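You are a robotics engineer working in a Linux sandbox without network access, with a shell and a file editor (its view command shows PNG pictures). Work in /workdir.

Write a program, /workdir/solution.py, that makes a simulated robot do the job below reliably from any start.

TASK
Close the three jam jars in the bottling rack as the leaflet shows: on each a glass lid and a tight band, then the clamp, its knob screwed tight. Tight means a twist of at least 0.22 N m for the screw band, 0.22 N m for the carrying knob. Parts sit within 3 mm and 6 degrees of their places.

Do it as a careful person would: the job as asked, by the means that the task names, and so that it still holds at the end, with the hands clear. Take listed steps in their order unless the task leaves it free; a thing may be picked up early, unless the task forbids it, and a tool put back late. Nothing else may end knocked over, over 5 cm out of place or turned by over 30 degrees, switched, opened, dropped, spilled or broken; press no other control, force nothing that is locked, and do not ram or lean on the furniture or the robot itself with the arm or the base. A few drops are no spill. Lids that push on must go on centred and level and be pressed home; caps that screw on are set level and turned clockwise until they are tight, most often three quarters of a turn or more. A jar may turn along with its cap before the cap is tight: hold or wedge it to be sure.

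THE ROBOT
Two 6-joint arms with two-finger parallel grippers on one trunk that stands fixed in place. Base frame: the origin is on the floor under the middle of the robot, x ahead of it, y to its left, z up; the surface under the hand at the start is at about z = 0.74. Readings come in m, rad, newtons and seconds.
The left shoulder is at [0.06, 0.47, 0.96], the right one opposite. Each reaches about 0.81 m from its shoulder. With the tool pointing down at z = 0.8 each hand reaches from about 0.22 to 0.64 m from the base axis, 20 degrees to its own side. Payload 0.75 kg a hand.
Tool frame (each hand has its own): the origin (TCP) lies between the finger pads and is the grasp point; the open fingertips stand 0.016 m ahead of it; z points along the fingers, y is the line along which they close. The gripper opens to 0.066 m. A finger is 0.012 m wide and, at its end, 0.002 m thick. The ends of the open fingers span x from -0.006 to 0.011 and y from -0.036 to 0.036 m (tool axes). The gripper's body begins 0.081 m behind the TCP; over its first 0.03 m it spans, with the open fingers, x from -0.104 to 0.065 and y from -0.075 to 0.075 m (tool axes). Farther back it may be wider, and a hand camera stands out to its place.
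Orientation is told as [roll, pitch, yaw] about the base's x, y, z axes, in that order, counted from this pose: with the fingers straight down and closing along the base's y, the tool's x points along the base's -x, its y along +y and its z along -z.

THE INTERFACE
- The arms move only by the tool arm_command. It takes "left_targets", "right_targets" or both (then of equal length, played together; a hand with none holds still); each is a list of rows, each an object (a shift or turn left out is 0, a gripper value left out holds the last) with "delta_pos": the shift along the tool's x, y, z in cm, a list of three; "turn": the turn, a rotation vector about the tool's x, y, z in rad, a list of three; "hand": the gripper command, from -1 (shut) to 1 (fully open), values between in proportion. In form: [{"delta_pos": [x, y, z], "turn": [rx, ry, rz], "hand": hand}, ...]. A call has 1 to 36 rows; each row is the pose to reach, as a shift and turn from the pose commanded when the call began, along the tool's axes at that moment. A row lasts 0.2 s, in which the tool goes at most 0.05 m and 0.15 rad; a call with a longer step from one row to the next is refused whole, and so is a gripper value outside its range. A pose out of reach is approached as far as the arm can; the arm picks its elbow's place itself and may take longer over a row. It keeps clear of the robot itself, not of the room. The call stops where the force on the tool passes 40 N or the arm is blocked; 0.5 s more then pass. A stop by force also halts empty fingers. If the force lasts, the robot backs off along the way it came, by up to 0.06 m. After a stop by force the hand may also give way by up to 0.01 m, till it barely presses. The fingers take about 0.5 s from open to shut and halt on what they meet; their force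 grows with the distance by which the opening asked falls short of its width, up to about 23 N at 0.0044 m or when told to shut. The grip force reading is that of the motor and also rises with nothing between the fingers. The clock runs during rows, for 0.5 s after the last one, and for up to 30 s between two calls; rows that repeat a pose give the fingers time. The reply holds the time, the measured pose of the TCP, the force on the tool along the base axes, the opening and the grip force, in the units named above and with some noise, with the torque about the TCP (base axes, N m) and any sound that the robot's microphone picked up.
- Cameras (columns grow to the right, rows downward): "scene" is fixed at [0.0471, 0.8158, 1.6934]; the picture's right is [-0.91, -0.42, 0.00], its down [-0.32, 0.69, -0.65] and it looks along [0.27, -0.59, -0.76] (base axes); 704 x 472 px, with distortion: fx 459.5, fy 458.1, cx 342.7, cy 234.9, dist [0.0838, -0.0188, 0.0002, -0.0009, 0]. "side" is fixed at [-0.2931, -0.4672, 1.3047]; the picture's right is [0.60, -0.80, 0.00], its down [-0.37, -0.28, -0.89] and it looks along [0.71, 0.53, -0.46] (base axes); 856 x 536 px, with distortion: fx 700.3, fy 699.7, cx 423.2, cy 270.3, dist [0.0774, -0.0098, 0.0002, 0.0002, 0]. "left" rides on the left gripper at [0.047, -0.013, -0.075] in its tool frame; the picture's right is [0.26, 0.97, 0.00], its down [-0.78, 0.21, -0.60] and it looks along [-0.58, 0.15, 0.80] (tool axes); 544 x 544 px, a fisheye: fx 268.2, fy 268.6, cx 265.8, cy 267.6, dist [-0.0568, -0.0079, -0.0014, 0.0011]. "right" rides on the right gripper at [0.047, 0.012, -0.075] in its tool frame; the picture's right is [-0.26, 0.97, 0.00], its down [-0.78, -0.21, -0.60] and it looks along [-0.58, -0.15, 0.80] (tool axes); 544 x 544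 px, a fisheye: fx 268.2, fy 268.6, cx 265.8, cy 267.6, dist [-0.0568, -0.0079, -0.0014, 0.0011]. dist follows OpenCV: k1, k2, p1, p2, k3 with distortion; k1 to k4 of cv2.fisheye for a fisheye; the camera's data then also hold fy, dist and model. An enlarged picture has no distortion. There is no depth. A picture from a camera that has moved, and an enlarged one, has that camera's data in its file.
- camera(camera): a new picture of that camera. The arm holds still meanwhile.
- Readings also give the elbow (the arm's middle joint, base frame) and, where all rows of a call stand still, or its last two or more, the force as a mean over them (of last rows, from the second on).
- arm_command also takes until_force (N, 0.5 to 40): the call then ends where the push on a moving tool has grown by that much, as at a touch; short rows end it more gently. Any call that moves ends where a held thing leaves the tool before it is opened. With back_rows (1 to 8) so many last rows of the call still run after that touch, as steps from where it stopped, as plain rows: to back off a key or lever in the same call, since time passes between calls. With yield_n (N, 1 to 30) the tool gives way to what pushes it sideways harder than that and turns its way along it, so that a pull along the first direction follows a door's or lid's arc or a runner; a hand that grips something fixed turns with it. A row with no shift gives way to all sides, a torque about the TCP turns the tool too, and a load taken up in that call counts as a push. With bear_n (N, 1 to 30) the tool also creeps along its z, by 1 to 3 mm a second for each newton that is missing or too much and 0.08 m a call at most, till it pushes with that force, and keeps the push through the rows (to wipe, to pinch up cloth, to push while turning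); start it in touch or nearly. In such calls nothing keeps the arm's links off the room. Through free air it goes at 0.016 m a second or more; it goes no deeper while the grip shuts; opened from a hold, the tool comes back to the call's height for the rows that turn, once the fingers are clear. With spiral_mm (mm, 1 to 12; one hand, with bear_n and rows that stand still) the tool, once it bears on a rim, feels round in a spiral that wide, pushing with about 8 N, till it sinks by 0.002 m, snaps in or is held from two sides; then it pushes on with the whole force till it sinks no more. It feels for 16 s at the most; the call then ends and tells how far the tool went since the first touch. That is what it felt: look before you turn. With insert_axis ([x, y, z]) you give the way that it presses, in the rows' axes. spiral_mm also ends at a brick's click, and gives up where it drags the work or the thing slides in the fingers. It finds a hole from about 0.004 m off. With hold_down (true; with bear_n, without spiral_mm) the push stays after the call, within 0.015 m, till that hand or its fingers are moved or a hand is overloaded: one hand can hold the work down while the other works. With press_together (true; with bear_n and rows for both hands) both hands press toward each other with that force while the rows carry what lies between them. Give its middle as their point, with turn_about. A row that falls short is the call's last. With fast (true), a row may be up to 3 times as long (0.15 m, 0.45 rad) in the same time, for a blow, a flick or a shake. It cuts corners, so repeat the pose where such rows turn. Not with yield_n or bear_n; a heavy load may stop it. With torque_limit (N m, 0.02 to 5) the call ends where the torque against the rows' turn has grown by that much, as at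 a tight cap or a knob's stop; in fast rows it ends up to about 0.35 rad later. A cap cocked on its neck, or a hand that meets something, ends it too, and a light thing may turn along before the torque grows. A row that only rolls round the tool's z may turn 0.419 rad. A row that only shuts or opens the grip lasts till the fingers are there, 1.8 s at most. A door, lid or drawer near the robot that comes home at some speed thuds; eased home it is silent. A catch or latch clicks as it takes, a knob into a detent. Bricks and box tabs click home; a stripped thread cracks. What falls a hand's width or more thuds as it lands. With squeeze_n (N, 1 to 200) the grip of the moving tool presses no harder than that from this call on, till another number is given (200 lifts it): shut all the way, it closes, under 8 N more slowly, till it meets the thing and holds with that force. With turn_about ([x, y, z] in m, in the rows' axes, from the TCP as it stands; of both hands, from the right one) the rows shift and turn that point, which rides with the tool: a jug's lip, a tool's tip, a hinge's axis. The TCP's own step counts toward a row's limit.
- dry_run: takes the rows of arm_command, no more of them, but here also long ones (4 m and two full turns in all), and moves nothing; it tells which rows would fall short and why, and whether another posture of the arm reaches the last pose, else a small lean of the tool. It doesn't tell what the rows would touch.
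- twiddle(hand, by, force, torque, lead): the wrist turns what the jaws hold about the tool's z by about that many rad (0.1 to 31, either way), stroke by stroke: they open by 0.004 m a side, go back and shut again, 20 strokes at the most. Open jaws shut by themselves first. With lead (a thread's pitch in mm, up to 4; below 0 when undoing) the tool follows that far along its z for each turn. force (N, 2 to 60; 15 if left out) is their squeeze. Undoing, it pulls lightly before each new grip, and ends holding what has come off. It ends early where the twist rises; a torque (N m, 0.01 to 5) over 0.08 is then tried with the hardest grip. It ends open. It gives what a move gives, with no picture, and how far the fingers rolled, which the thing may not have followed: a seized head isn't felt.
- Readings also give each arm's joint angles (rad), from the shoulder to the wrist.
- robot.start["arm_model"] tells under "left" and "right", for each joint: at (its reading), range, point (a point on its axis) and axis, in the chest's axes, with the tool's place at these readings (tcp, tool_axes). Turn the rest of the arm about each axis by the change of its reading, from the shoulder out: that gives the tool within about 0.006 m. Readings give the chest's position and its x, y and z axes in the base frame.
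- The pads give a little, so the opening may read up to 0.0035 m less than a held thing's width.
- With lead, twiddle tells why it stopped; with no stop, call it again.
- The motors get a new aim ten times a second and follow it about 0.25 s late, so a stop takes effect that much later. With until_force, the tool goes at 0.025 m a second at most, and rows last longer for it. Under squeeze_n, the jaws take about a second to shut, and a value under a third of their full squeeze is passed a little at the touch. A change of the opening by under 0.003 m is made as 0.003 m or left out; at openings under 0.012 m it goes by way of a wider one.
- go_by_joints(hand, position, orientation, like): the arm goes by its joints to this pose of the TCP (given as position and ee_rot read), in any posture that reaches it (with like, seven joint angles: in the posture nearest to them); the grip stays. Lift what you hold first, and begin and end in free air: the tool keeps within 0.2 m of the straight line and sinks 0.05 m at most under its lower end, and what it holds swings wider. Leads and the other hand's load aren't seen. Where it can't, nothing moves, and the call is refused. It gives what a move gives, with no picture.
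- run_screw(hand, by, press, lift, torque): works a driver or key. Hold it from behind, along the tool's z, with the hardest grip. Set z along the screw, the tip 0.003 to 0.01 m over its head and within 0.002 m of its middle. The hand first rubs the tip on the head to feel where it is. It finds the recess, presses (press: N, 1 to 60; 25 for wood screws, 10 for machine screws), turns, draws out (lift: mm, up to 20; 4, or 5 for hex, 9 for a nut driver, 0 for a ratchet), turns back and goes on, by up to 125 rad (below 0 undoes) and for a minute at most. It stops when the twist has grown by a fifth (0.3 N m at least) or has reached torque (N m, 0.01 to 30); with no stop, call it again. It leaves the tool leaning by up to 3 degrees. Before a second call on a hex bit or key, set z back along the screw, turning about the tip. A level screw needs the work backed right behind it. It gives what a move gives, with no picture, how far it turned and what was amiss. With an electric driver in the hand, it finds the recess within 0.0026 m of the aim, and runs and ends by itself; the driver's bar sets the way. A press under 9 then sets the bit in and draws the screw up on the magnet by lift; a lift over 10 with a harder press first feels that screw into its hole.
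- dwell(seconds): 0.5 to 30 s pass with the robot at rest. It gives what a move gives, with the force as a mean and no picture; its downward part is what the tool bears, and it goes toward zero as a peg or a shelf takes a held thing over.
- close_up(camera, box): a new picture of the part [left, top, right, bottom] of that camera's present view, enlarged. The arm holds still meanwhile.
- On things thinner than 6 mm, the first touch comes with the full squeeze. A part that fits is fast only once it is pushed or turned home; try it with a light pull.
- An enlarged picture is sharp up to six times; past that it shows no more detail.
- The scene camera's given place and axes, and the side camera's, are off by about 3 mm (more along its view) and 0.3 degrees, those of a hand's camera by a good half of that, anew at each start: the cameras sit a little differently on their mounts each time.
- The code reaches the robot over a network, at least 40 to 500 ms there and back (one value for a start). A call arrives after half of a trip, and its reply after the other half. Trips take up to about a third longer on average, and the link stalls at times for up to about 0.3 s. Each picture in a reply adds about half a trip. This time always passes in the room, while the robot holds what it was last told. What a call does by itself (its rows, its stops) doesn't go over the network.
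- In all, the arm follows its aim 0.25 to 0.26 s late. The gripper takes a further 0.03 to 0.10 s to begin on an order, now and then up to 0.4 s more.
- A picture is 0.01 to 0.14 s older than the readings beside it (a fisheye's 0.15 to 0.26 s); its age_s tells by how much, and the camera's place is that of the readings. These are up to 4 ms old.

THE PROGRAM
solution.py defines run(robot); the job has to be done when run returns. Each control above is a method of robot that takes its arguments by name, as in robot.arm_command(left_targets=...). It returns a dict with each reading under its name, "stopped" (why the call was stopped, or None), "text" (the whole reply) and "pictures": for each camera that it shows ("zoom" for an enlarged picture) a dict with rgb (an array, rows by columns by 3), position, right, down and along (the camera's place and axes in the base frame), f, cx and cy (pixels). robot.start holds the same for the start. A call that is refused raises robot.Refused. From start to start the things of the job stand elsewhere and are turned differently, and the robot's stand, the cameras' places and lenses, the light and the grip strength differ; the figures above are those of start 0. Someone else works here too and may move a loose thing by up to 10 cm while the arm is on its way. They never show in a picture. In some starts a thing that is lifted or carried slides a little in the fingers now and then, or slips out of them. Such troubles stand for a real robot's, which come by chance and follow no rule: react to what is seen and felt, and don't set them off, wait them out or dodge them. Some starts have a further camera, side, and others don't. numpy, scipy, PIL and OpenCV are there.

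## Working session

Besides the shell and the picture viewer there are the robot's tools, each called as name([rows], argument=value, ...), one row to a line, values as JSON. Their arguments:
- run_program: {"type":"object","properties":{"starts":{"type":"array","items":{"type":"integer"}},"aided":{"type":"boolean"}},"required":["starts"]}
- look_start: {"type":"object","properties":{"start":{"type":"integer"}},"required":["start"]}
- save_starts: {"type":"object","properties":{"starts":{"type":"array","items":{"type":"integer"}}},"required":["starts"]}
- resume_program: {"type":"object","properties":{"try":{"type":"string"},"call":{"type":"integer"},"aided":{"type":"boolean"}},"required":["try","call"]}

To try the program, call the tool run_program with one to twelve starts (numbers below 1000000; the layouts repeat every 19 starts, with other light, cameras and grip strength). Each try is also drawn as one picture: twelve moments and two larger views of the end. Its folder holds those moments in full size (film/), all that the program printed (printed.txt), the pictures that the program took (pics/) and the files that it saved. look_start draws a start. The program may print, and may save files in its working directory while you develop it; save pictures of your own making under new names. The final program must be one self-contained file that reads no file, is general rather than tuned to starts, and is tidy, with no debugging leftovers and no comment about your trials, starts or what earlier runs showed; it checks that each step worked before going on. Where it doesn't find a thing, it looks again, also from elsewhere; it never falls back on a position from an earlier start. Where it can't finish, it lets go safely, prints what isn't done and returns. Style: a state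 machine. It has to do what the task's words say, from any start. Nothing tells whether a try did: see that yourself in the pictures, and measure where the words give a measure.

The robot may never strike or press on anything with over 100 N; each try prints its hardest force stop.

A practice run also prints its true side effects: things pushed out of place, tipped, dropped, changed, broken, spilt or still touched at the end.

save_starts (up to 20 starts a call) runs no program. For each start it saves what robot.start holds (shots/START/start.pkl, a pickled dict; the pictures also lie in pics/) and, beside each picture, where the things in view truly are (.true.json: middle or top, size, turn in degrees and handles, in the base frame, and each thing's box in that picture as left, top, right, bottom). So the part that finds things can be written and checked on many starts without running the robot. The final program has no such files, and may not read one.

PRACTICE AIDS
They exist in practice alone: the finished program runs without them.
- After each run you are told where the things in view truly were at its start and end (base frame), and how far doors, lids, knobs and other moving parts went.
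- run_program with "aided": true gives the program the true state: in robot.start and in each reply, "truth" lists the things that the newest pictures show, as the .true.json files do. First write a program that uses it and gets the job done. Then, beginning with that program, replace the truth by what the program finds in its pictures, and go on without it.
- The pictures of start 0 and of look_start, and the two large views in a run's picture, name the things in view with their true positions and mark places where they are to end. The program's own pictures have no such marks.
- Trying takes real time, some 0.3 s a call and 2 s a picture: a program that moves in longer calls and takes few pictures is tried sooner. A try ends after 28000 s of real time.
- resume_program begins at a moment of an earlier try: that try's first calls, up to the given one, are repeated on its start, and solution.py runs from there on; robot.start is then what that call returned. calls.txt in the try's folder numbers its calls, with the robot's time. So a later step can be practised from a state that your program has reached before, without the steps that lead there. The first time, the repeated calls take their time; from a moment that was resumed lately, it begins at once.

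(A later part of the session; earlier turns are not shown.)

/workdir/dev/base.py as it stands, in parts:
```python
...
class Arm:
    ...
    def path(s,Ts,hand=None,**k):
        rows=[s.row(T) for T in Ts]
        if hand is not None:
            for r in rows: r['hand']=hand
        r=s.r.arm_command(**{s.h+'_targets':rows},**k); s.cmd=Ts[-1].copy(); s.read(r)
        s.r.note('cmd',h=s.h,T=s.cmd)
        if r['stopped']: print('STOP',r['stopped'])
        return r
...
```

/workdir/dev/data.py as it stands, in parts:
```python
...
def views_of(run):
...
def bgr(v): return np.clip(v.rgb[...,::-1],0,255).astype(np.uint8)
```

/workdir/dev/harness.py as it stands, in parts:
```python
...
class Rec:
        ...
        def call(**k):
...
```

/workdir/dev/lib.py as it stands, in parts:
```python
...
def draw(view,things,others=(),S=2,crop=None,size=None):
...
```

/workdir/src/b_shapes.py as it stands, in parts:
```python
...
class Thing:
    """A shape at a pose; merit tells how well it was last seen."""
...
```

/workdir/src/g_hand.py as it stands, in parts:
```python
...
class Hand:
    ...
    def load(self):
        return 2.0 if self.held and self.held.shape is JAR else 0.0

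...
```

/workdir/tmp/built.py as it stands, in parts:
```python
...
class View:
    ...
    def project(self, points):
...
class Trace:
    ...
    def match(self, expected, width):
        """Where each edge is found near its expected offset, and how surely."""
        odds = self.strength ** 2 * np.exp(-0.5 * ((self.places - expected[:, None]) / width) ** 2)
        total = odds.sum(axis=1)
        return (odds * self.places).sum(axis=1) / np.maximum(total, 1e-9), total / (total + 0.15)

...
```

```bash
cd /workdir && sed -n 158,262p runs/017_start32/notes.txt | grep -v "  cand" | cut -c1-170
```

```text
INSPECT t=235 #114
 look #115 (0.2 -0.2 -0.5 -0.6 0.1 -0.5)  rack n381 q0.43 x3 board n109 q0.52 x1
  measure n157 q0.48 x0.3 (-0.6 -0.3 0.7 -11.0 -7.5 11.4) jar(461 163 800) t1 <err(0.6 -1.1 0.7) t0 y1.3>
  seated (-0.3 -0.7 0.7) 0.77 0.65
CHOOSE t=235 #115
 route jar(739 235 763) t89 <err(-0.1 0.8 -1.6) t90> 6.61 left h34 lean138 (302 84 765)
APPROACH t=235 #115
 look #117 (-0.3 0.2 0.7 0.3 -0.1 -0.5)  rack n0 q0.00 x0 board n10 q0.55 x1
  measure n162 q0.40 x1.3 (1.3 -1.2 1.9 31 -1.1 9.6) jar(740 234 765) t90 <err(1.2 -0.5 0.3) t90>
GRASP t=253 #117
  settle (-0.4 -1.2 -1.0) #119
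  down (-0.8 0.1 0.1) (-20 10.2 9.2)
  settle (-0.8 0.1 0.1) #120
  shut 56.60 (0.6 0.4 0.1) jar(740 234 765) t90 <err(0.2 -0.5 0.3) t90>
 look #123 (-0.0 0.0 0.0 0.0 -0.0 -0.0)  rack n0 q0.00 x0 board n17 q0.60 x2
  measure n128 q0.49 x0.1 (0.1 -0.2 0.1 -4.1 0.3 5.9) jar(739 234 788) t91 <err(1.4 0.4 1.0) t91>
CARRY t=262 #123
  place cost 0.64 (302 84 765)
 ## 124 arm_command stopped in row 4 (left hand): the force on the tool passed its limit at 40 N (the readings are from after the stop); the commanded pose is now the mea
   resync #125
 ## 126 arm_command stopped in row 4 (left hand): the force on the tool passed its limit at 40 N (the readings are from after the stop); the commanded pose is now the mea
   resync #127
 ## 128 arm_command stopped in row 4 (left hand): the force on the tool passed its limit at 40 N (the readings are from after the stop); the commanded pose is now the mea
   resync #129
 ## 130 arm_command stopped in row 5 (left hand): the force on the tool passed its limit at 40 N (the readings are from after the stop); the commanded pose is now the mea
!!! SETBACK the left arm is held up
RECOVER t=271 #130
CARRY t=271 #130
  place cost 2.14 (302 84 765)
   resync #131
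 ## 132 arm_command stopped in row 12 (left hand): the force on the tool passed its limit at 40 N (the readings are from after the stop); the commanded pose is now the me
   resync #133
 look #135 (-1.2 -0.9 1.0 -9.3 7.4 -2.5)  rack n70 q0.56 x1 board n64 q0.53 x10
  measure n128 q0.47 x0.1 (-0.0 0.2 -0.4 7.1 -3.6 -0.4) jar(302 46 956) t90 <err(0.0 -1.7 2.1) t90>
ALIGN t=282 #135
 look #138 (-0.4 -1.1 0.9 -3.0 -1.4 -3.5)  rack n53 q0.33 x3 board n12 q0.45 x0
  measure n128 q0.57 x0.2 (0.2 -0.2 0.0 -2.8 9.6 9.7) jar(302 42 783) t90 <err(-0.8 -3.1 1.0) t90>
LOWER t=289 #139
  down (0.4 0.7 0.6) (-7.1 5.1 6.4)
 look #141 (0.0 0.1 -0.1 0.0 0.1 0.2)  rack n27 q0.19 x0 board n11 q0.44 x0
  measure n128 q0.56 x0.0 (0.1 -0.0 0.0 -1.5 -0.9 2.8) jar(302 44 766) t90 <err(-0.2 -2.7 1.2) t90>
  down (0.7 -0.1 1.0) (-7.1 5.1 6.4)
CHOOSE t=297 #145
 route jar(302 44 765) t90 <err(-0.2 -2.7 0.2) t90> 2.09 right h63 lean42 (461 53 762)
APPROACH t=297 #145
 look #149 (-0.0 -1.4 1.2 -4.0 -6.3 3.3)  rack n184 q0.44 x3 board n51 q0.38 x3
  measure n200 q0.40 x3.1 (-0.7 -3.4 2.6 -14.6 10.9 -4.4) jar(302 41 768) t89 <err(-0.9 -6.1 2.7) t90>
GRASP t=312 #149
  settle (0.1 0.5 -0.3) #152
  down (1.0 -0.4 1.8) (-7.5 -9.8 7.4)
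  settle (0.6 0.9 0.5) #154
  shut 42.50 (0.4 -0.1 -0.2) jar(302 41 768) t89 <err(-1.9 -7.1 2.7) t90>
 look #157 (1.4 0.9 -0.4 1.3 -4.4 -0.5)  rack n155 q0.38 x3 board n41 q0.44 x1
  measure n191 q0.08 x2.3 (0.2 2.3 -0.7 -24 1.2 29) jar(303 43 796) t87 <err(-1.1 -1.0 16.3) t61>
  measure n191 q0.32 x6.2 (0.2 5.0 4.1 229 92 17.6) jar(303 37 782) t54 <err(-1.0 -7.3 2.0) t61>
  measure n190 q0.32 x1.4 (0.1 0.6 -2.1 -28 91 20) jar(302 37 781) t55 <err(-1.1 -7.0 1.2) t61>
  measure n188 q0.33 x8.9 (0.3 -0.7 -11.2 -146 57 -1.3) jar(303 39 779) t64 <err(-1.0 -5.2 -1.4) t61>
  measure n191 q0.21 x14.8 (0.5 -2.2 -12.3 -333 114 3.8) jar(303 39 785) t70 <err(-0.8 -5.5 4.7) t61>
  measure n149 q0.06 x1.3 (-0.2 0.6 -2.6 138 -13.0 -2.9) jar(302 41 802) t113 <err(-1.4 -3.5 22) t61>
  measure n159 q0.10 x4.7 (1.1 -2.9 -2.1 243 19.0 41) jar(303 34 809) t135 <err(-0.2 -9.9 29) t61>
  measure n166 q0.13 x4.2 (1.6 -2.3 -0.3 178 0.4 25) jar(304 30 816) t147 <err(0.2 -13.7 36) t61>
CARRY t=322 #157
  place cost 0.06 (301 51 740)
 look #160 (-0.6 -0.2 0.3 0.6 1.1 -3.3)  rack n212 q0.32 x1 board n94 q0.72 x5
  measure n180 q0.23 x13.4 (4.7 1.3 1.9 11.2 -97 -58) jar(305 50 961) t5 <err(-7.5 -8.1 3.4) t13 y1.2>
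  measure n156 q0.30 x1.5 (3.5 1.7 -0.3 -54 -53 49) jar(320 61 967) t48 <err(7.7 2.5 9.4) t13 y16.3>
  measure n157 q0.45 x1.6 (-1.0 -0.7 -2.0 -82 149 -32) jar(311 55 961) t21 <err(-1.6 -2.7 3.2) t13 y1.7>
  measure n157 q0.45 x2.4 (4.6 2.8 0.8 66 -86 -56) jar(311 55 961) t21 <err(-1.6 -2.7 3.2) t13 y1.6>
  measure n181 q0.41 x9.7 (8.9 6.2 -0.8 151 -170 -61) jar(309 55 959) t12 <err(-3.3 -3.3 0.6) t13 y1.3>
  measure n180 q0.18 x9.1 (7.6 4.6 2.5 147 -262 -87) jar(302 49 963) t1 <err(-10.6 -8.8 5.0) t13 y0.5>
  measure n191 q0.10 x5.4 (4.2 3.0 -3.8 128 -225 -68) jar(293 44 960) t18 <err(-19.3 -14.3 1.7) t13 y3.8>
  measure n149 q0.07 x3.8 (0.3 -0.4 5.3 -143 161 23) jar(285 37 973) t61 <err(-28 -21 15.5) t13 y28.1>
!!! SETBACK the jar has turned in the fingers
RECOVER t=334 #160
CARRY t=334 #160
  place cost 0.11 (301 51 740)
 look #162 (-1.1 0.6 -0.3 2.6 5.2 3.1)  rack n42 q0.59 x1 board n113 q0.59 x5
  measure n158 q0.46 x0.1 (-0.2 -0.0 -0.1 -5.9 -2.2 -8.9) jar(301 49 958) t1 <err(0.9 -3.9 2.3) t8 y0.2>
ALIGN t=340 #162
 look #165 (0.7 -0.5 1.8 -1.0 -2.5 -3.5)  rack n0 q0.00 x0 board n56 q0.62 x8
  measure n158 q0.46 x0.1 (-0.0 -0.2 -0.3 4.3 3.8 2.5) jar(302 49 793) t0 <err(0.6 -4.4 4.7) t8 y0.2>
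LOWER t=346 #166
  down (-3.6 2.1 5.9) (-5.4 -7.2 7.5)
 look #169 (-0.0 -0.1 0.4 -0.1 0.2 -0.7)  rack n3 q0.26 x0 board n45 q0.64 x1
  measure n193 q0.41 x1.6 (1.7 -0.9 -1.0 6.3 -17.5 -15.7) jar(299 54 782) t1 <err(-1.5 -3.2 4.0) t3 y0.4>
  measure n168 q0.23 x1.6 (-0.8 -0.7 2.9 -8.2 106 33) jar(313 44 794) t42 <err(12.2 -13.5 16.3) t3 y7.7>
  measure n186 q0.23 x2.6 (2.7 -2.7 1.4 -121 -12.7 104) jar(312 45 788) t36 <err(11.1 -12.3 10.2) t3 y11.5>
  measure n193 q0.41 x5.1 (-4.1 3.1 -2.1 164 211 10.8) jar(299 54 782) t2 <err(-1.2 -2.9 3.9) t3 y0.2>
  measure n193 q0.42 x0.6 (1.9 -0.7 -1.2 16.0 -23 -18.8) jar(299 54 782) t2 <err(-1.3 -3.0 3.9) t3 y0.2>
  measure n188 q0.41 x6.4 (6.8 -3.9 -2.0 -115 -207 -52) jar(298 54 782) t3 <err(-2.6 -2.6 4.1) t3 y-0.2>
  measure n180 q0.27 x12.3 (8.5 -5.1 -2.3 -174 -328 27) jar(294 56 785) t11 <err(-6.6 -0.7 6.7) t3 y6.2>
  measure n193 q0.12 x4.5 (1.7 -0.7 -5.2 -104 -226 -27) jar(282 63 787) t34 <err(-18.4 6.2 8.6) t3 y9.3>
  down (-0.7 2.7 5.0) (-3.6 -2.1 12.1)
CHOOSE t=357 #173
 route jar(299 54 777) t0 <err(-0.5 -5.2 0.0) t0 y0.4> 0.12 left h63 lean6 (460 54 762)
APPROACH t=357 #173
 look #177 (0.3 -0.2 0.1 -0.6 -1.0 -0.1)  rack n181 q0.50 x3 board n47 q0.58 x3
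  measure n210 q0.43 x1.5 (0.1 2.9 0.8 4.9 4.7 -11.7) jar(299 57 778) t0 <err(-0.3 -2.3 0.8) t0 y-0.3>
GRASP t=370 #177
  settle (1.0 0.0 0.9) #179
  down (-1.5 -0.2 1.2) (1.4 0.6 5.4)
  settle (-0.5 0.6 0.0) #181
  shut 42.20 (-0.1 0.6 -0.4) jar(299 57 778) t0 <err(-0.3 -2.3 0.8) t0 y-0.3>
 look #184 (-0.4 -0.3 -0.5 -0.0 2.4 -0.7)  rack n178 q0.50 x16 board n31 q0.57 x1
  measure n178 q0.50 x0.3 (-0.1 0.5 0.7 -8.1 -1.4 8.5) jar(298 59 808) t1 <err(-0.7 -1.8 1.5) t0 y0.3>
```

```bash
cd /workdir && grep "cand lid" runs/017_start32/notes.txt | head -20 | cut -c1-150; echo ...; sed -n 365,450p runs/017_start32/notes.txt | cut -c1-170
```

```text
  cand lid (580 276 761) 0.82 0.47 lid(581 275 759) t0 <err(-4.6 10.3 -0.4) t0>
  cand lid (452 324 761) 0.81 0.42 lid(453 325 759) t0 <err(-4.2 9.6 -0.0) t0>
  cand lid (452 438 749) 0.73 0.17 lid(448 439 747) t0 <err(-7.1 18.3 -5.9) t30>
  cand lid (594 -216 761) 0.52 0.05 lid(592 -219 759) t0 <err(5.7 -484 -0.0) t0>
  cand lid (550 -216 761) 0.51 0.03 lid(549 -213 759) t0 <err(-37 -478 -0.1) t0>
  cand lid (680 -214 761) 0.51 0.03 lid(680 -212 759) t0 <err(94 -477 -0.0) t0>
  cand lid (632 -200 761) 0.48 0.03 lid(632 -202 759) t0 <err(46 -467 0.0) t0>
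  cand lid (514 -216 761) 0.47 0.04 lid(515 -214 759) t0 <err(-71 -479 -0.0) t0>
  cand lid (664 236 761) 0.46 0.02 lid(662 233 759) t0 <err(76 -32 -0.0) t0>
  cand lid (484 -216 761) 0.46 0.05 lid(483 -214 759) t0 <err(-103 -479 -0.1) t0>
  cand lid (394 -216 761) 0.44 0.04 lid(392 -215 759) t0 <err(-194 -480 0.0) t0>
  cand lid (708 -218 749) 0.44 0.02 lid(707 -221 747) t0 <err(121 -486 -12.0) t0>
  cand lid (826 -218 749) 0.43 0.02 lid(826 -215 747) t0 <err(240 -480 -12.1) t0>
  cand lid (452 436 749) 0.68 0.19 lid(450 435 747) t0 <err(-1.6 2.8 -5.8) t30>
  cand lid (794 194 749) 0.36 0.06 lid(794 193 747) t0 <err(241 84 -90) t0>
  cand lid (790 240 749) 0.35 0.04 lid(788 238 747) t0 <err(235 129 -90) t0>
  cand lid (808 -36 749) 0.34 0.04 lid(807 -36 747) t0 <err(254 -145 -90) t0>
  cand lid (830 -76 749) 0.34 0.05 lid(829 -73 747) t0 <err(277 -182 -90) t0>
  cand lid (392 -56 761) 0.33 0.03 lid(395 -57 759) t0 <err(-67 -221 -78) t0>
  cand lid (786 324 749) 0.31 0.06 lid(793 319 747) t0 <err(240 210 -90) t0>
...
 look #269 (0.0 -0.2 0.0 0.3 0.3 -0.1)  rack n758 q0.45 x6 board n133 q0.61 x1
 look #271 (0.2 0.2 0.3 -0.8 0.7 0.9)  rack n523 q0.43 x6 board n85 q0.49 x2
 look #273 (-0.1 -0.0 0.1 1.9 -1.5 -0.9)  rack n657 q0.43 x3 board n149 q0.69 x1
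 look #275 (-0.5 -0.1 -0.5 -0.3 3.0 0.8)  rack n638 q0.42 x3 board n102 q0.51 x3
  cand lid (452 436 749) 0.68 0.19 lid(450 435 747) t0 <err(-1.6 2.8 -5.8) t30>
  cand lid (794 194 749) 0.36 0.06 lid(794 193 747) t0 <err(241 84 -90) t0>
  cand lid (790 240 749) 0.35 0.04 lid(788 238 747) t0 <err(235 129 -90) t0>
  cand lid (808 -36 749) 0.34 0.04 lid(807 -36 747) t0 <err(254 -145 -90) t0>
  cand lid (830 -76 749) 0.34 0.05 lid(829 -73 747) t0 <err(277 -182 -90) t0>
  cand lid (392 -56 761) 0.33 0.03 lid(395 -57 759) t0 <err(-67 -221 -78) t0>
  cand lid (786 324 749) 0.31 0.06 lid(793 319 747) t0 <err(240 210 -90) t0>
  cand lid (786 270 749) 0.30 0.03 lid(789 269 747) t0 <err(237 160 -90) t0>
  cand lid (844 12.0 749) 0.30 0.04 lid(844 16.3 747) t0 <err(291 -93 -90) t0>
  cand lid (478 408 755) 0.30 0.05 lid(476 406 755) t36 <err(24 -26 2.1) t30>
  cand lid (396 200 761) 0.30 0.03 lid(396 200 759) t0 <err(-65 36 -78) t0>
  cand lid (392 -6.0 761) 0.29 0.03 lid(394 -5.9 759) t0 <err(-68 -170 -78) t0>
  cand lid (394 24 761) 0.29 0.04 lid(397 25 759) t0 <err(-65 -139 -78) t0>
  cand lid (490 442 749) 0.29 0.05 lid(490 441 747) t0 <err(39 8.7 -5.9) t30>
 look #279 (0.7 0.6 -0.2 -1.9 -2.7 0.2)  rack n807 q0.35 x4 board n204 q0.40 x3
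 look #281 (-0.6 -0.6 0.3 0.1 1.0 1.5)  rack n604 q0.41 x8 board n119 q0.55 x0
 look #283 (0.2 -0.1 0.4 0.1 -0.4 -0.3)  rack n807 q0.37 x4 board n158 q0.52 x0
 look #285 (0.1 0.5 -0.3 0.9 0.1 0.2)  rack n0 q0.00 x0 board n77 q0.32 x0
 look #287 (-0.2 -0.2 0.2 0.1 -0.8 0.2)  rack n751 q0.37 x2 board n133 q0.52 x1
  cand lid (452 436 749) 0.66 0.17 lid(450 435 747) t0 <err(-1.6 2.9 -5.8) t30>
  cand lid (632 -204 761) 0.53 0.03 lid(633 -207 759) t0 <err(80 -316 -78) t0>
  cand lid (566 -222 761) 0.49 0.06 lid(567 -220 759) t0 <err(14.1 -329 -78) t0>
  cand lid (596 -222 761) 0.48 0.06 lid(596 -219 759) t0 <err(43 -328 -78) t0>
  cand lid (668 -222 761) 0.44 0.05 lid(669 -219 759) t0 <err(116 -328 -78) t0>
  cand lid (492 -224 761) 0.42 0.04 lid(492 -221 759) t0 <err(-60 -330 -78) t0>
  cand lid (524 -224 761) 0.42 0.04 lid(524 -220 759) t0 <err(-29 -329 -78) t0>
  cand lid (394 -64 761) 0.41 0.04 lid(398 -61 759) t0 <err(-155 -170 -78) t0>
  cand lid (708 -224 749) 0.39 0.05 lid(709 -222 758) t59 <err(156 -331 -79) t0>
  cand lid (394 -14.0 761) 0.38 0.05 lid(396 -13.1 759) t0 <err(-66 -177 -78) t0>
  cand lid (790 240 749) 0.35 0.04 lid(788 238 747) t0 <err(235 129 -90) t0>
  cand lid (632 -298 749) 0.35 0.06 lid(634 -301 747) t0 <err(81 -410 -90) t0>
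!!! SETBACK a lid is not to be seen
RECOVER t=552 #287
CHOOSE t=565 #291
SEARCH t=565 #291
 look #295 (0.6 -0.1 0.6 -2.2 -2.9 0.7)  rack n692 q0.41 x4 board n183 q0.53 x1
 look #297 (-0.1 0.1 0.0 2.1 0.8 -0.5)  rack n634 q0.43 x2 board n156 q0.61 x1
 look #299 (0.2 -0.2 -0.3 -1.0 -0.2 -1.6)  rack n777 q0.41 x2 board n144 q0.52 x2
 look #301 (-0.3 -0.2 0.3 -1.1 1.2 1.8)  rack n663 q0.40 x3 board n160 q0.56 x1
 look #303 (0.0 0.1 0.1 2.4 -0.7 -1.5)  rack n771 q0.44 x3 board n166 q0.67 x2
  cand lid (456 434 749) 0.79 0.22 lid(452 436 747) t0 <err(0.7 3.5 -5.8) t30>
  cand lid (578 -204 761) 0.41 0.06 lid(577 -202 759) t0 <err(25 -311 -78) t0>
  cand lid (710 -220 749) 0.41 0.21 lid(711 -221 755) t40 <err(158 -330 -82) t0>
  cand lid (650 -206 761) 0.39 0.07 lid(656 -201 759) t0 <err(104 -310 -78) t0>
  cand lid (478 406 757) 0.38 0.03 lid(477 403 747) t0 <err(26 -29 -6.0) t30>
  cand lid (608 -206 761) 0.36 0.06 lid(604 -206 759) t0 <err(51 -315 -78) t0>
  cand lid (392 -52 761) 0.36 0.04 lid(394 -51 759) t0 <err(-68 -215 -78) t0>
  cand lid (558 -246 753) 0.36 0.12 lid(563 -250 747) t0 <err(10.3 -359 -90) t0>
  cand lid (394 200 761) 0.33 0.04 lid(393 201 759) t0 <err(-68 37 -78) t0>
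  cand lid (422 408 756) 0.33 0.04 lid(424 407 757) t50 <err(-27 -25 4.3) t30>
  cand lid (792 240 749) 0.33 0.04 lid(790 239 747) t0 <err(237 130 -90) t0>
  cand lid (788 326 749) 0.31 0.06 lid(786 328 747) t0 <err(233 219 -90) t0>
CHOOSE t=595 #303
 route lid(452 436 747) t0 <err(0.7 3.5 -5.8) t30> 0.12 left h7 lean6 (460 54 830)
APPROACH t=595 #303
 look #305 (0.3 0.2 -0.3 -3.1 -0.4 1.2)  rack n237 q0.45 x1 board n47 q0.50 x0
  measure n136 q0.30 x13.6 (-0.7 -4.4 5.2 -172 -14.4 0.0) lid(452 431 752) t10 <err(0.0 -0.9 -0.5) t30>
!!! SETBACK the lid lies otherwise than it seemed
RECOVER t=609 #305
CHOOSE t=615 #309
 route lid(452 431 752) t10 <err(0.0 -0.9 -0.5) t30> 0.12 left h7 lean6 (460 54 830)
APPROACH t=615 #309
 look #312 (-0.1 -0.2 -0.1 1.7 0.5 -0.4)  rack n0 q0.00 x0 board n39 q0.19 x0
  measure n138 q0.52 x20.7 (-0.1 0.1 -0.7 -316 17.9 -7.7) lid(452 431 752) t28 <err(-0.1 -0.8 -1.2) t30>
!!! SETBACK the lid lies otherwise than it seemed
RECOVER t=625 #312
CHOOSE t=631 #316
 route lid(452 431 752) t28 <err(-0.1 -0.8 -1.2) t30> 0.53 left h7 lean6 (460 54 830)
APPROACH t=631 #316
 look #318 (0.1 -0.0 0.1 -0.3 -0.6 -0.1)  rack n0 q0.00 x0 board n44 q0.35 x0
  measure n136 q0.53 x0.3 (0.0 -0.2 1.2 -19.6 -12.2 6.6) lid(452 431 753) t29 <err(-0.0 -1.0 -0.0) t30>
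GRASP t=636 #318
  settle (1.0 0.3 0.6) #320
  down (-0.2 0.2 0.7) (-11.6 -0.1 6.0)
  settle (-0.2 0.2 0.7) #321
  shut 41.00 (1.5 -0.6 0.7) lid(452 431 753) t29 <err(-2.0 -0.0 -1.0) t30>
 look #324 (0.1 -0.0 -0.0 -0.2 -0.3 0.1)  rack n0 q0.00 x0 board n45 q0.36 x0
  measure n111 q0.54 x0.1 (0.2 0.3 0.2 -0.4 -1.9 0.8) lid(456 431 790) t29 <err(0.3 -0.5 -0.3) t30>
CARRY t=645 #324
  place cost 0.02 (460 54 830)
 look #327 (-0.1 0.1 0.2 2.3 -0.5 0.6)  rack n724 q0.40 x4 board n89 q0.73 x2
  measure n111 q0.53 x0.0 (-0.0 0.1 0.3 1.4 4.1 -0.1) lid(459 55 930) t1 <err(0.7 -0.9 1.0) t1>
```

```bash
cd /workdir && sed -n 258,330p runs/017_start43/notes.txt | cut -c1-170
```

```text
  down (-0.8 0.4 -0.6) (9.7 -9.2 11.0)
 look #215 (-0.0 -0.0 0.0 0.1 -0.4 0.2)  rack n318 q0.42 x1 board n79 q0.66 x1
  measure n110 q0.43 x0.0 (-0.0 -0.1 -0.0 -10.9 3.1 -0.2) lid(461 157 837) t1 <err(0.7 1.2 -0.3) t0>
  down (-0.7 0.3 -0.6) (9.7 -9.2 11.0)
INSPECT t=442 #219
 look #220 (0.1 0.1 -0.1 0.2 -0.0 0.4)  rack n425 q0.39 x1 board n106 q0.72 x1
  measure n136 q0.45 x1.0 (-0.5 0.6 -0.5 45 11.3 0.0) lid(461 157 837) t3 <err(0.8 1.4 -0.2) t0>
  seated (-0.5 0.9 -0.5) 2.64 -0.00
CHOOSE t=442 #220
 route lid(689 385 755) t40 <err(-0.9 -0.6 -0.2) t40> 2.26 left h7 lean54 (462 49 830)
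APPROACH t=442 #220
 look #222 (-0.1 -0.0 -0.2 -0.1 0.9 -1.0)  rack n0 q0.00 x0 board n30 q0.67 x0
  measure n138 q0.50 x0.5 (1.2 1.2 -0.2 -5.8 6.7 5.0) lid(690 386 755) t41 <err(0.4 0.7 -0.4) t40>
GRASP t=452 #222
  settle (0.1 0.8 -2.2) #224
  down (-1.3 0.4 -0.7) (7.2 -0.3 4.4)
  settle (0.0 -0.9 0.2) #229
  shut 40.60 (2.3 -0.4 2.5) lid(690 386 755) t41 <err(0.4 0.7 -0.4) t40>
 look #232 (-0.2 -0.2 -0.3 -0.2 0.3 -0.4)  rack n0 q0.00 x0 board n33 q0.64 x2
  measure n111 q0.49 x0.6 (0.9 0.6 0.3 -5.4 -5.6 4.7) lid(691 387 783) t41 <err(1.0 0.8 -0.7) t40>
CARRY t=464 #232
  place cost 0.72 (462 49 830)
 look #234 (0.5 -0.1 -0.3 1.6 0.2 1.0)  rack n691 q0.42 x4 board n104 q0.71 x1
  measure n115 q0.40 x1.0 (-0.3 -0.0 -0.5 -23 61 0.3) lid(461 49 927) t4 <err(1.2 0.7 -0.1) t5>
  measure n120 q0.11 x2.6 (-3.5 -1.3 1.1 82 -184 8.7) lid(458 48 928) t59 <err(-2.0 -0.6 1.5) t5>
  measure n110 q0.11 x3.3 (-0.3 -0.2 6.3 -49 131 3.3) lid(461 49 934) t23 <err(1.2 0.5 6.7) t5>
  measure n115 q0.40 x4.8 (-0.3 -0.0 -0.5 -128 320 2.3) lid(461 49 927) t4 <err(1.2 0.6 -0.1) t5>
  measure n115 q0.40 x0.2 (-0.4 -0.1 -0.5 -24 61 0.4) lid(461 49 927) t4 <err(1.1 0.6 -0.1) t5>
  measure n97 q0.29 x1.2 (-1.7 -0.9 -3.6 3.6 -42 3.6) lid(459 48 924) t14 <err(-0.2 -0.2 -3.2) t5>
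  measure n102 q0.44 x2.1 (-0.0 0.1 -2.5 34 -180 18.3) lid(461 49 925) t22 <err(1.5 0.8 -2.1) t5>
  measure n97 q0.27 x7.2 (-5.8 -2.0 1.5 96 -315 17.9) lid(455 47 929) t30 <err(-4.3 -1.3 1.9) t5>
!!! SETBACK the lid has turned in the fingers
RECOVER t=472 #234
CARRY t=472 #234
  place cost 1.47 (462 49 830)
 look #236 (-0.0 0.3 0.2 -0.7 0.4 -0.2)  rack n185 q0.38 x0 board n66 q0.72 x1
  measure n100 q0.42 x0.1 (0.6 -0.1 0.1 2.7 0.4 0.0) lid(461 49 960) t0 <err(3.0 0.6 -1.2) t18>
ALIGN t=477 #236
 look #239 (0.3 0.2 0.2 3.1 -2.6 2.8)  rack n510 q0.41 x8 board n44 q0.62 x2
  measure n99 q0.45 x0.0 (-0.1 -0.1 0.1 0.2 2.3 0.1) lid(462 48 861) t0 <err(3.1 1.7 -1.2) t18>
  settle (0.0 0.5 -1.0) #242
 look #243 (0.0 0.0 0.1 -1.1 0.0 0.2)  rack n427 q0.41 x1 board n42 q0.68 x0
  measure n99 q0.45 x0.0 (-0.2 0.1 -0.0 0.6 -1.3 -0.0) lid(462 51 849) t0 <err(2.9 1.0 -1.9) t18>
  hover (0.8 0.4 11.8)
LOWER t=486 #243
  down (0.6 0.5 3.8) (-7.0 12.7 10.0)
 look #246 (0.0 0.1 0.0 -0.5 -0.0 -0.5)  rack n368 q0.48 x4 board n42 q0.66 x0
  measure n99 q0.47 x1.1 (-0.1 -0.3 0.4 3.3 -66 -1.0) lid(464 48 841) t4 <err(2.8 0.8 -0.7) t15>
  down (2.9 -1.2 4.1) (-7.6 11.6 11.2)
!!! SETBACK the lid does not go down on its seat
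RECOVER t=490 #246
CARRY t=490 #246
  place cost 1.73 (462 49 830)
 look #248 (0.0 -0.0 -0.3 -0.8 0.1 -0.3)  rack n478 q0.42 x0 board n71 q0.69 x1
  measure n101 q0.43 x0.4 (-1.0 -0.4 0.0 5.6 -1.5 -0.6) lid(460 49 953) t0 <err(1.4 1.9 -0.6) t11>
ALIGN t=496 #248
 look #251 (0.0 -0.1 0.1 -0.0 -0.8 -2.0)  rack n590 q0.40 x3 board n68 q0.63 x3
  measure n101 q0.42 x0.0 (-0.2 -0.1 -0.1 1.5 -0.7 -0.7) lid(462 48 857) t0 <err(1.0 1.0 -1.5) t10>
  settle (0.1 0.3 -1.2) #254
 look #255 (-0.0 -0.1 0.0 -0.0 -0.1 -0.6)  rack n563 q0.45 x1 board n68 q0.61 x2
  measure n100 q0.42 x0.2 (-0.7 -0.1 -0.0 0.0 0.5 -0.4) lid(462 49 849) t0 <err(0.3 1.2 -1.3) t11>
  hover (0.1 0.6 11.4)
LOWER t=505 #255
  down (0.3 -0.8 1.6) (-4.0 6.8 6.7)
 look #258 (-0.1 -0.1 0.0 -1.4 0.7 -0.3)  rack n450 q0.41 x2 board n67 q0.60 x2
  measure n102 q0.43 x0.2 (-0.4 -0.5 -0.1 -0.1 -3.8 -0.1) lid(463 47 840) t0 <err(0.1 0.8 -1.5) t11>
  down (0.6 -0.8 2.2) (-10.1 23 9.9)
INSPECT t=515 #262
 look #263 (-0.0 -0.0 -0.0 -0.4 0.3 -0.0)  rack n519 q0.38 x0 board n66 q0.64 x1
  measure n138 q0.51 x0.3 (-0.4 1.1 -0.1 0.7 -0.1 0.0) lid(462 49 837) t0 <err(0.1 0.7 0.2) t0>
  seated (-0.4 1.1 -0.1) 0.04 -0.00
CHOOSE t=515 #263
 route band(333 -59 750) t0 <err(-3.3 1.3 -0.2) t0> 0.31 left h7 lean18 (555 103 832)
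```

```bash
cd /workdir && cat dev/data.py; ls dev; cat dev/qstats.py | head -30
```

```text
import sys; sys.path.insert(0,'/workdir/dev')
from lib import *
def views_of(run):
    L=load(f'/workdir/runs/{run}/log.pkl');start=L[0][2];out=[];last=None;scenes=[]
    for n,k,r in L:
        if n=='camera':
            last=r
            if k['camera']=='scene': scenes.append(View(r['pictures']['scene']))
        if n=='view':
            v=View(last['pictures'][k['side']]);v.rawT=v.T;v.T=k['T'];v.tag=k['tag'];v.tool=k['tool'];v.side=k['side'];v.truth=last.get('truth');v.reply=last;v.held=k['held']
            v.riders=[(inv(v.T)@k['tool']@T,s) for T,s in hand_solids(k['w'])];out.append(v)
    return start,out,scenes
def bgr(v): return np.clip(v.rgb[...,::-1],0,255).astype(np.uint8)
__pycache__
base.py
bundle.py
ctx.sh
data.py
ex.py
harness.py
joints.py
lib.py
plans.py
plot.py
qstats.py
sub.py
text.py
truth.py
wrapper.py
"""measure qualities by state and shape; split by whether the result was right"""
import sys,re,glob,collections,numpy as np
D=collections.defaultdict(list)
for f in sum((glob.glob(f'/workdir/runs/{p}*/notes.txt') for p in sys.argv[1:]),[]):
    st=None
    for l in open(f):
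        if re.match('[A-Z]+ t=',l): st=l.split()[0]
        m=re.match(r'  measure n(\d+) q([\d.]+) x([\d.]+) \(.*?\) (\w+)\(.*?\) t(\d+) <err\((.*?)\) t(\d+)',l)
        if m:
            e=np.array(list(map(float,m[6].split())));ok=np.linalg.norm(e)<5 and abs(int(m[5])-int(m[7]))<7
            D[m[4],st,ok].append((float(m[2])-0.004*float(m[3]),np.hypot(*e[:2]),int(m[1])))
for k in sorted(D):
    a=np.array(D[k]);print('%-6s %-9s %-5s n=%3d'%(*k,len(a)),'merit',np.percentile(a[:,0],[0,5,50,100]).round(2),'xy',np.percentile(a[:,1],[50,95,100]).round(1),'edges',int(a[:,2].min()))
```

```bash
cd /workdir && cat > dev/show.py <<'E'
"""run call[,call..] : draws the measures made on those pictures (best one and first)"""
import sys; sys.path.insert(0,'/workdir/dev')
from data import *
run=sys.argv[1];tags=[int(t) for t in sys.argv[2].split(',')]
start,views,_=views_of(run);L=load(f'/workdir/runs/{run}/log.pkl')
SH={s.name:s for s in (JAR,LID,BAND,CLAMP,KNOB)}
ims=[]
for t in tags:
    v=[v for v in views if v.tag==t][0]
    ms=[k for n,k,r in L if n=='measure' and k['n']==t]
    for k in ms[:1]:
        th=Thing(SH[k['shape']],k['T']);c=v.project(th.middle)
        ims.append(draw(v,[th],crop=(c,130),size=520))
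    if not ms: ims.append(cv2.resize(bgr(v),(520,520)))
rows=[np.hstack((ims[i:i+3]+[ims[0]*0]*2)[:min(3,len(ims))]) for i in range(0,len(ims),3)]
cv2.imwrite('/workdir/tmp/show.png',np.vstack(rows))
E
python3 dev/show.py 017_start32 160,162,165 && cp tmp/show.png tmp/show1.png && python3 dev/show.py 017_start43 232,234,236 && python3 -c "
import cv2,numpy as np
cv2.imwrite('/workdir/tmp/show2.png',np.vstack([cv2.imread('/workdir/tmp/show1.png'),cv2.imread('/workdir/tmp/show.png')]))"
```

```text
(no output)
```

View /workdir/tmp/show2.png

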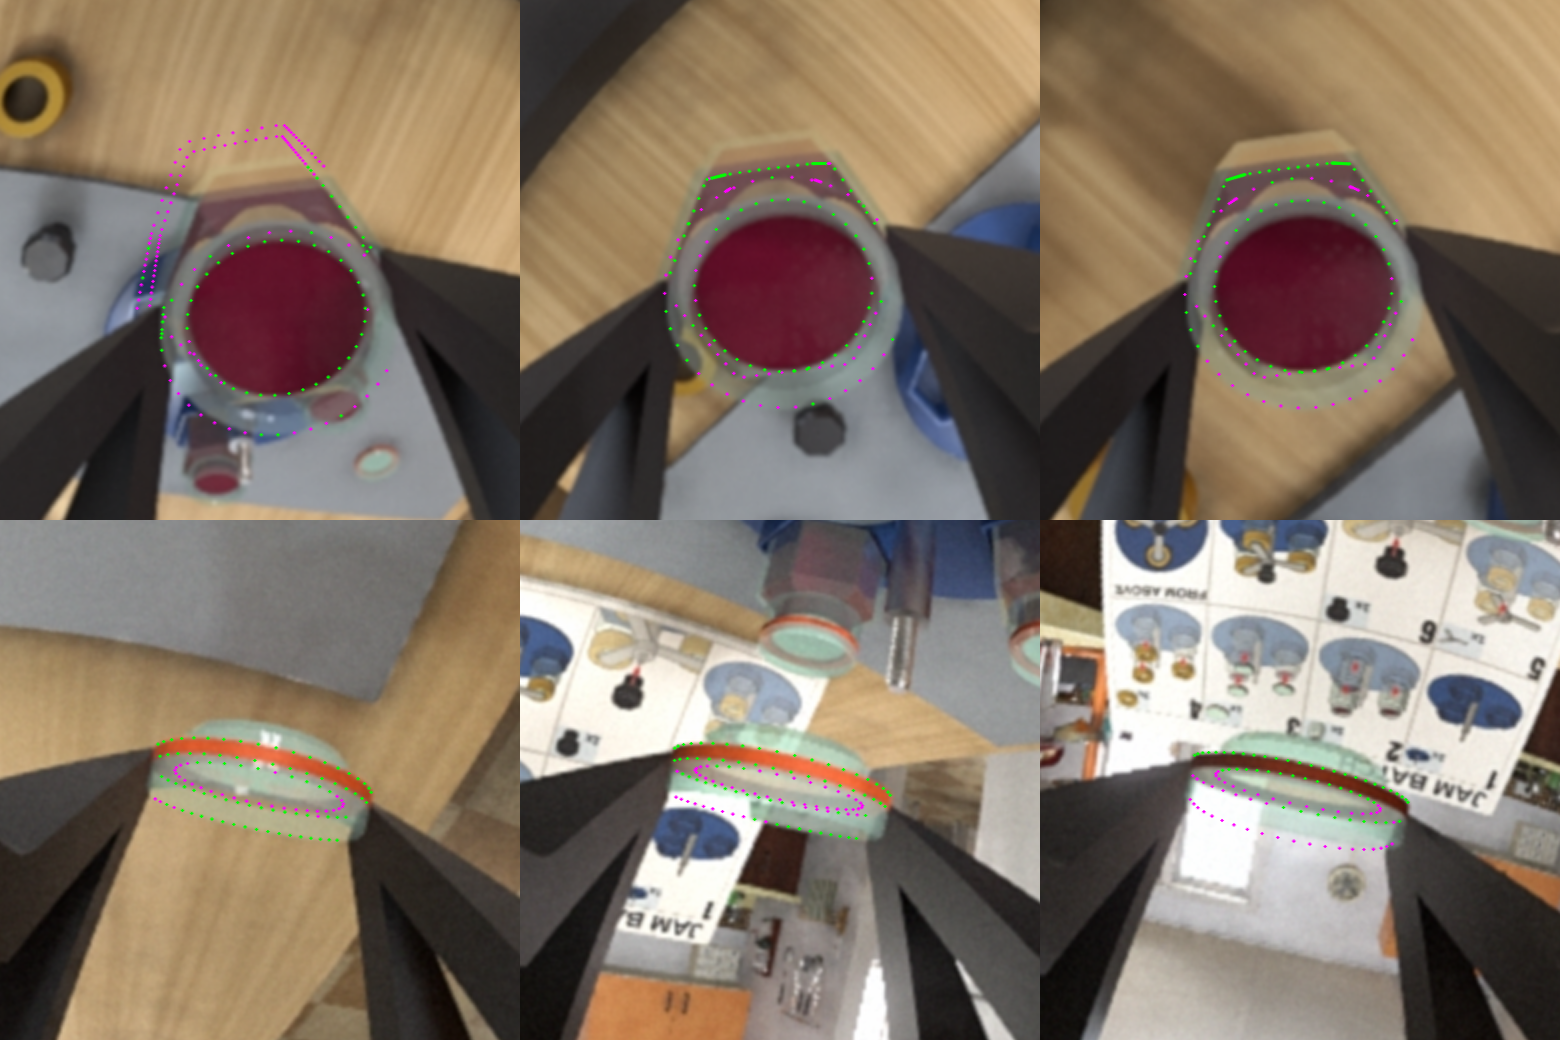

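```bash
cd /workdir && cat > dev/cstats.py <<'E'
import sys,re,glob,collections,numpy as np
D=collections.defaultdict(list)
for f in sum((glob.glob(f'/workdir/runs/{p}*/notes.txt') for p in sys.argv[1:]),[]):
    for l in open(f):
        m=re.match(r'  cand (\w+) \(.*?\) ([\d.]+) ([\d.]+) \w+\(.*?\) t(\d+) <err\((.*?)\) t(\d+)',l)
        if m:
            e=np.array(list(map(float,m[5].split())));near=np.linalg.norm(e)<25
            D[m[1],'far' if not near else 'ok' if abs(int(m[4])-int(m[6]))<9 else 'tilt'].append((float(m[3]),float(m[2])))
for k in sorted(D):
    a=np.array(D[k]);print('%-6s %-5s n=%3d'%(*k,len(a)),'merit',np.percentile(a[:,0],[0,10,50,90,100]).round(2),'strength',np.percentile(a[:,1],[0,10,50,90,100]).round(2))
E
python3 dev/cstats.py 014 015 016 017
```

```text
band   ok    n= 48 merit [0.45 0.52 0.61 0.68 0.73] strength [0.33 0.49 0.67 0.83 0.85]
clamp  far   n= 13 merit [0.05 0.07 0.1  0.13 0.19] strength [0.3  0.3  0.35 0.39 0.45]
clamp  ok    n= 20 merit [0.35 0.47 0.49 0.53 0.58] strength [0.63 0.66 0.79 0.84 0.88]
jar    far   n= 31 merit [0.02 0.05 0.1  0.15 0.16] strength [0.1  0.13 0.18 0.23 0.33]
jar    ok    n= 56 merit [0.17 0.29 0.38 0.44 0.5 ] strength [0.17 0.36 0.59 0.72 0.83]
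jar    tilt  n=  2 merit [0.14 0.15 0.18 0.21 0.22] strength [0.51 0.52 0.56 0.61 0.62]
knob   far   n=154 merit [0.06 0.12 0.2  0.3  0.38] strength [0.2  0.24 0.29 0.47 0.66]
knob   ok    n= 38 merit [0.36 0.42 0.74 0.81 0.82] strength [0.38 0.49 0.58 0.63 0.65]
lid    far   n= 53 merit [0.02 0.03 0.04 0.09 0.21] strength [0.29 0.3  0.41 0.59 0.66]
lid    ok    n= 48 merit [0.27 0.3  0.4  0.48 0.52] strength [0.53 0.68 0.8  0.83 0.85]
lid    tilt  n=  4 merit [0.17 0.17 0.18 0.21 0.22] strength [0.66 0.67 0.7  0.77 0.79]
```

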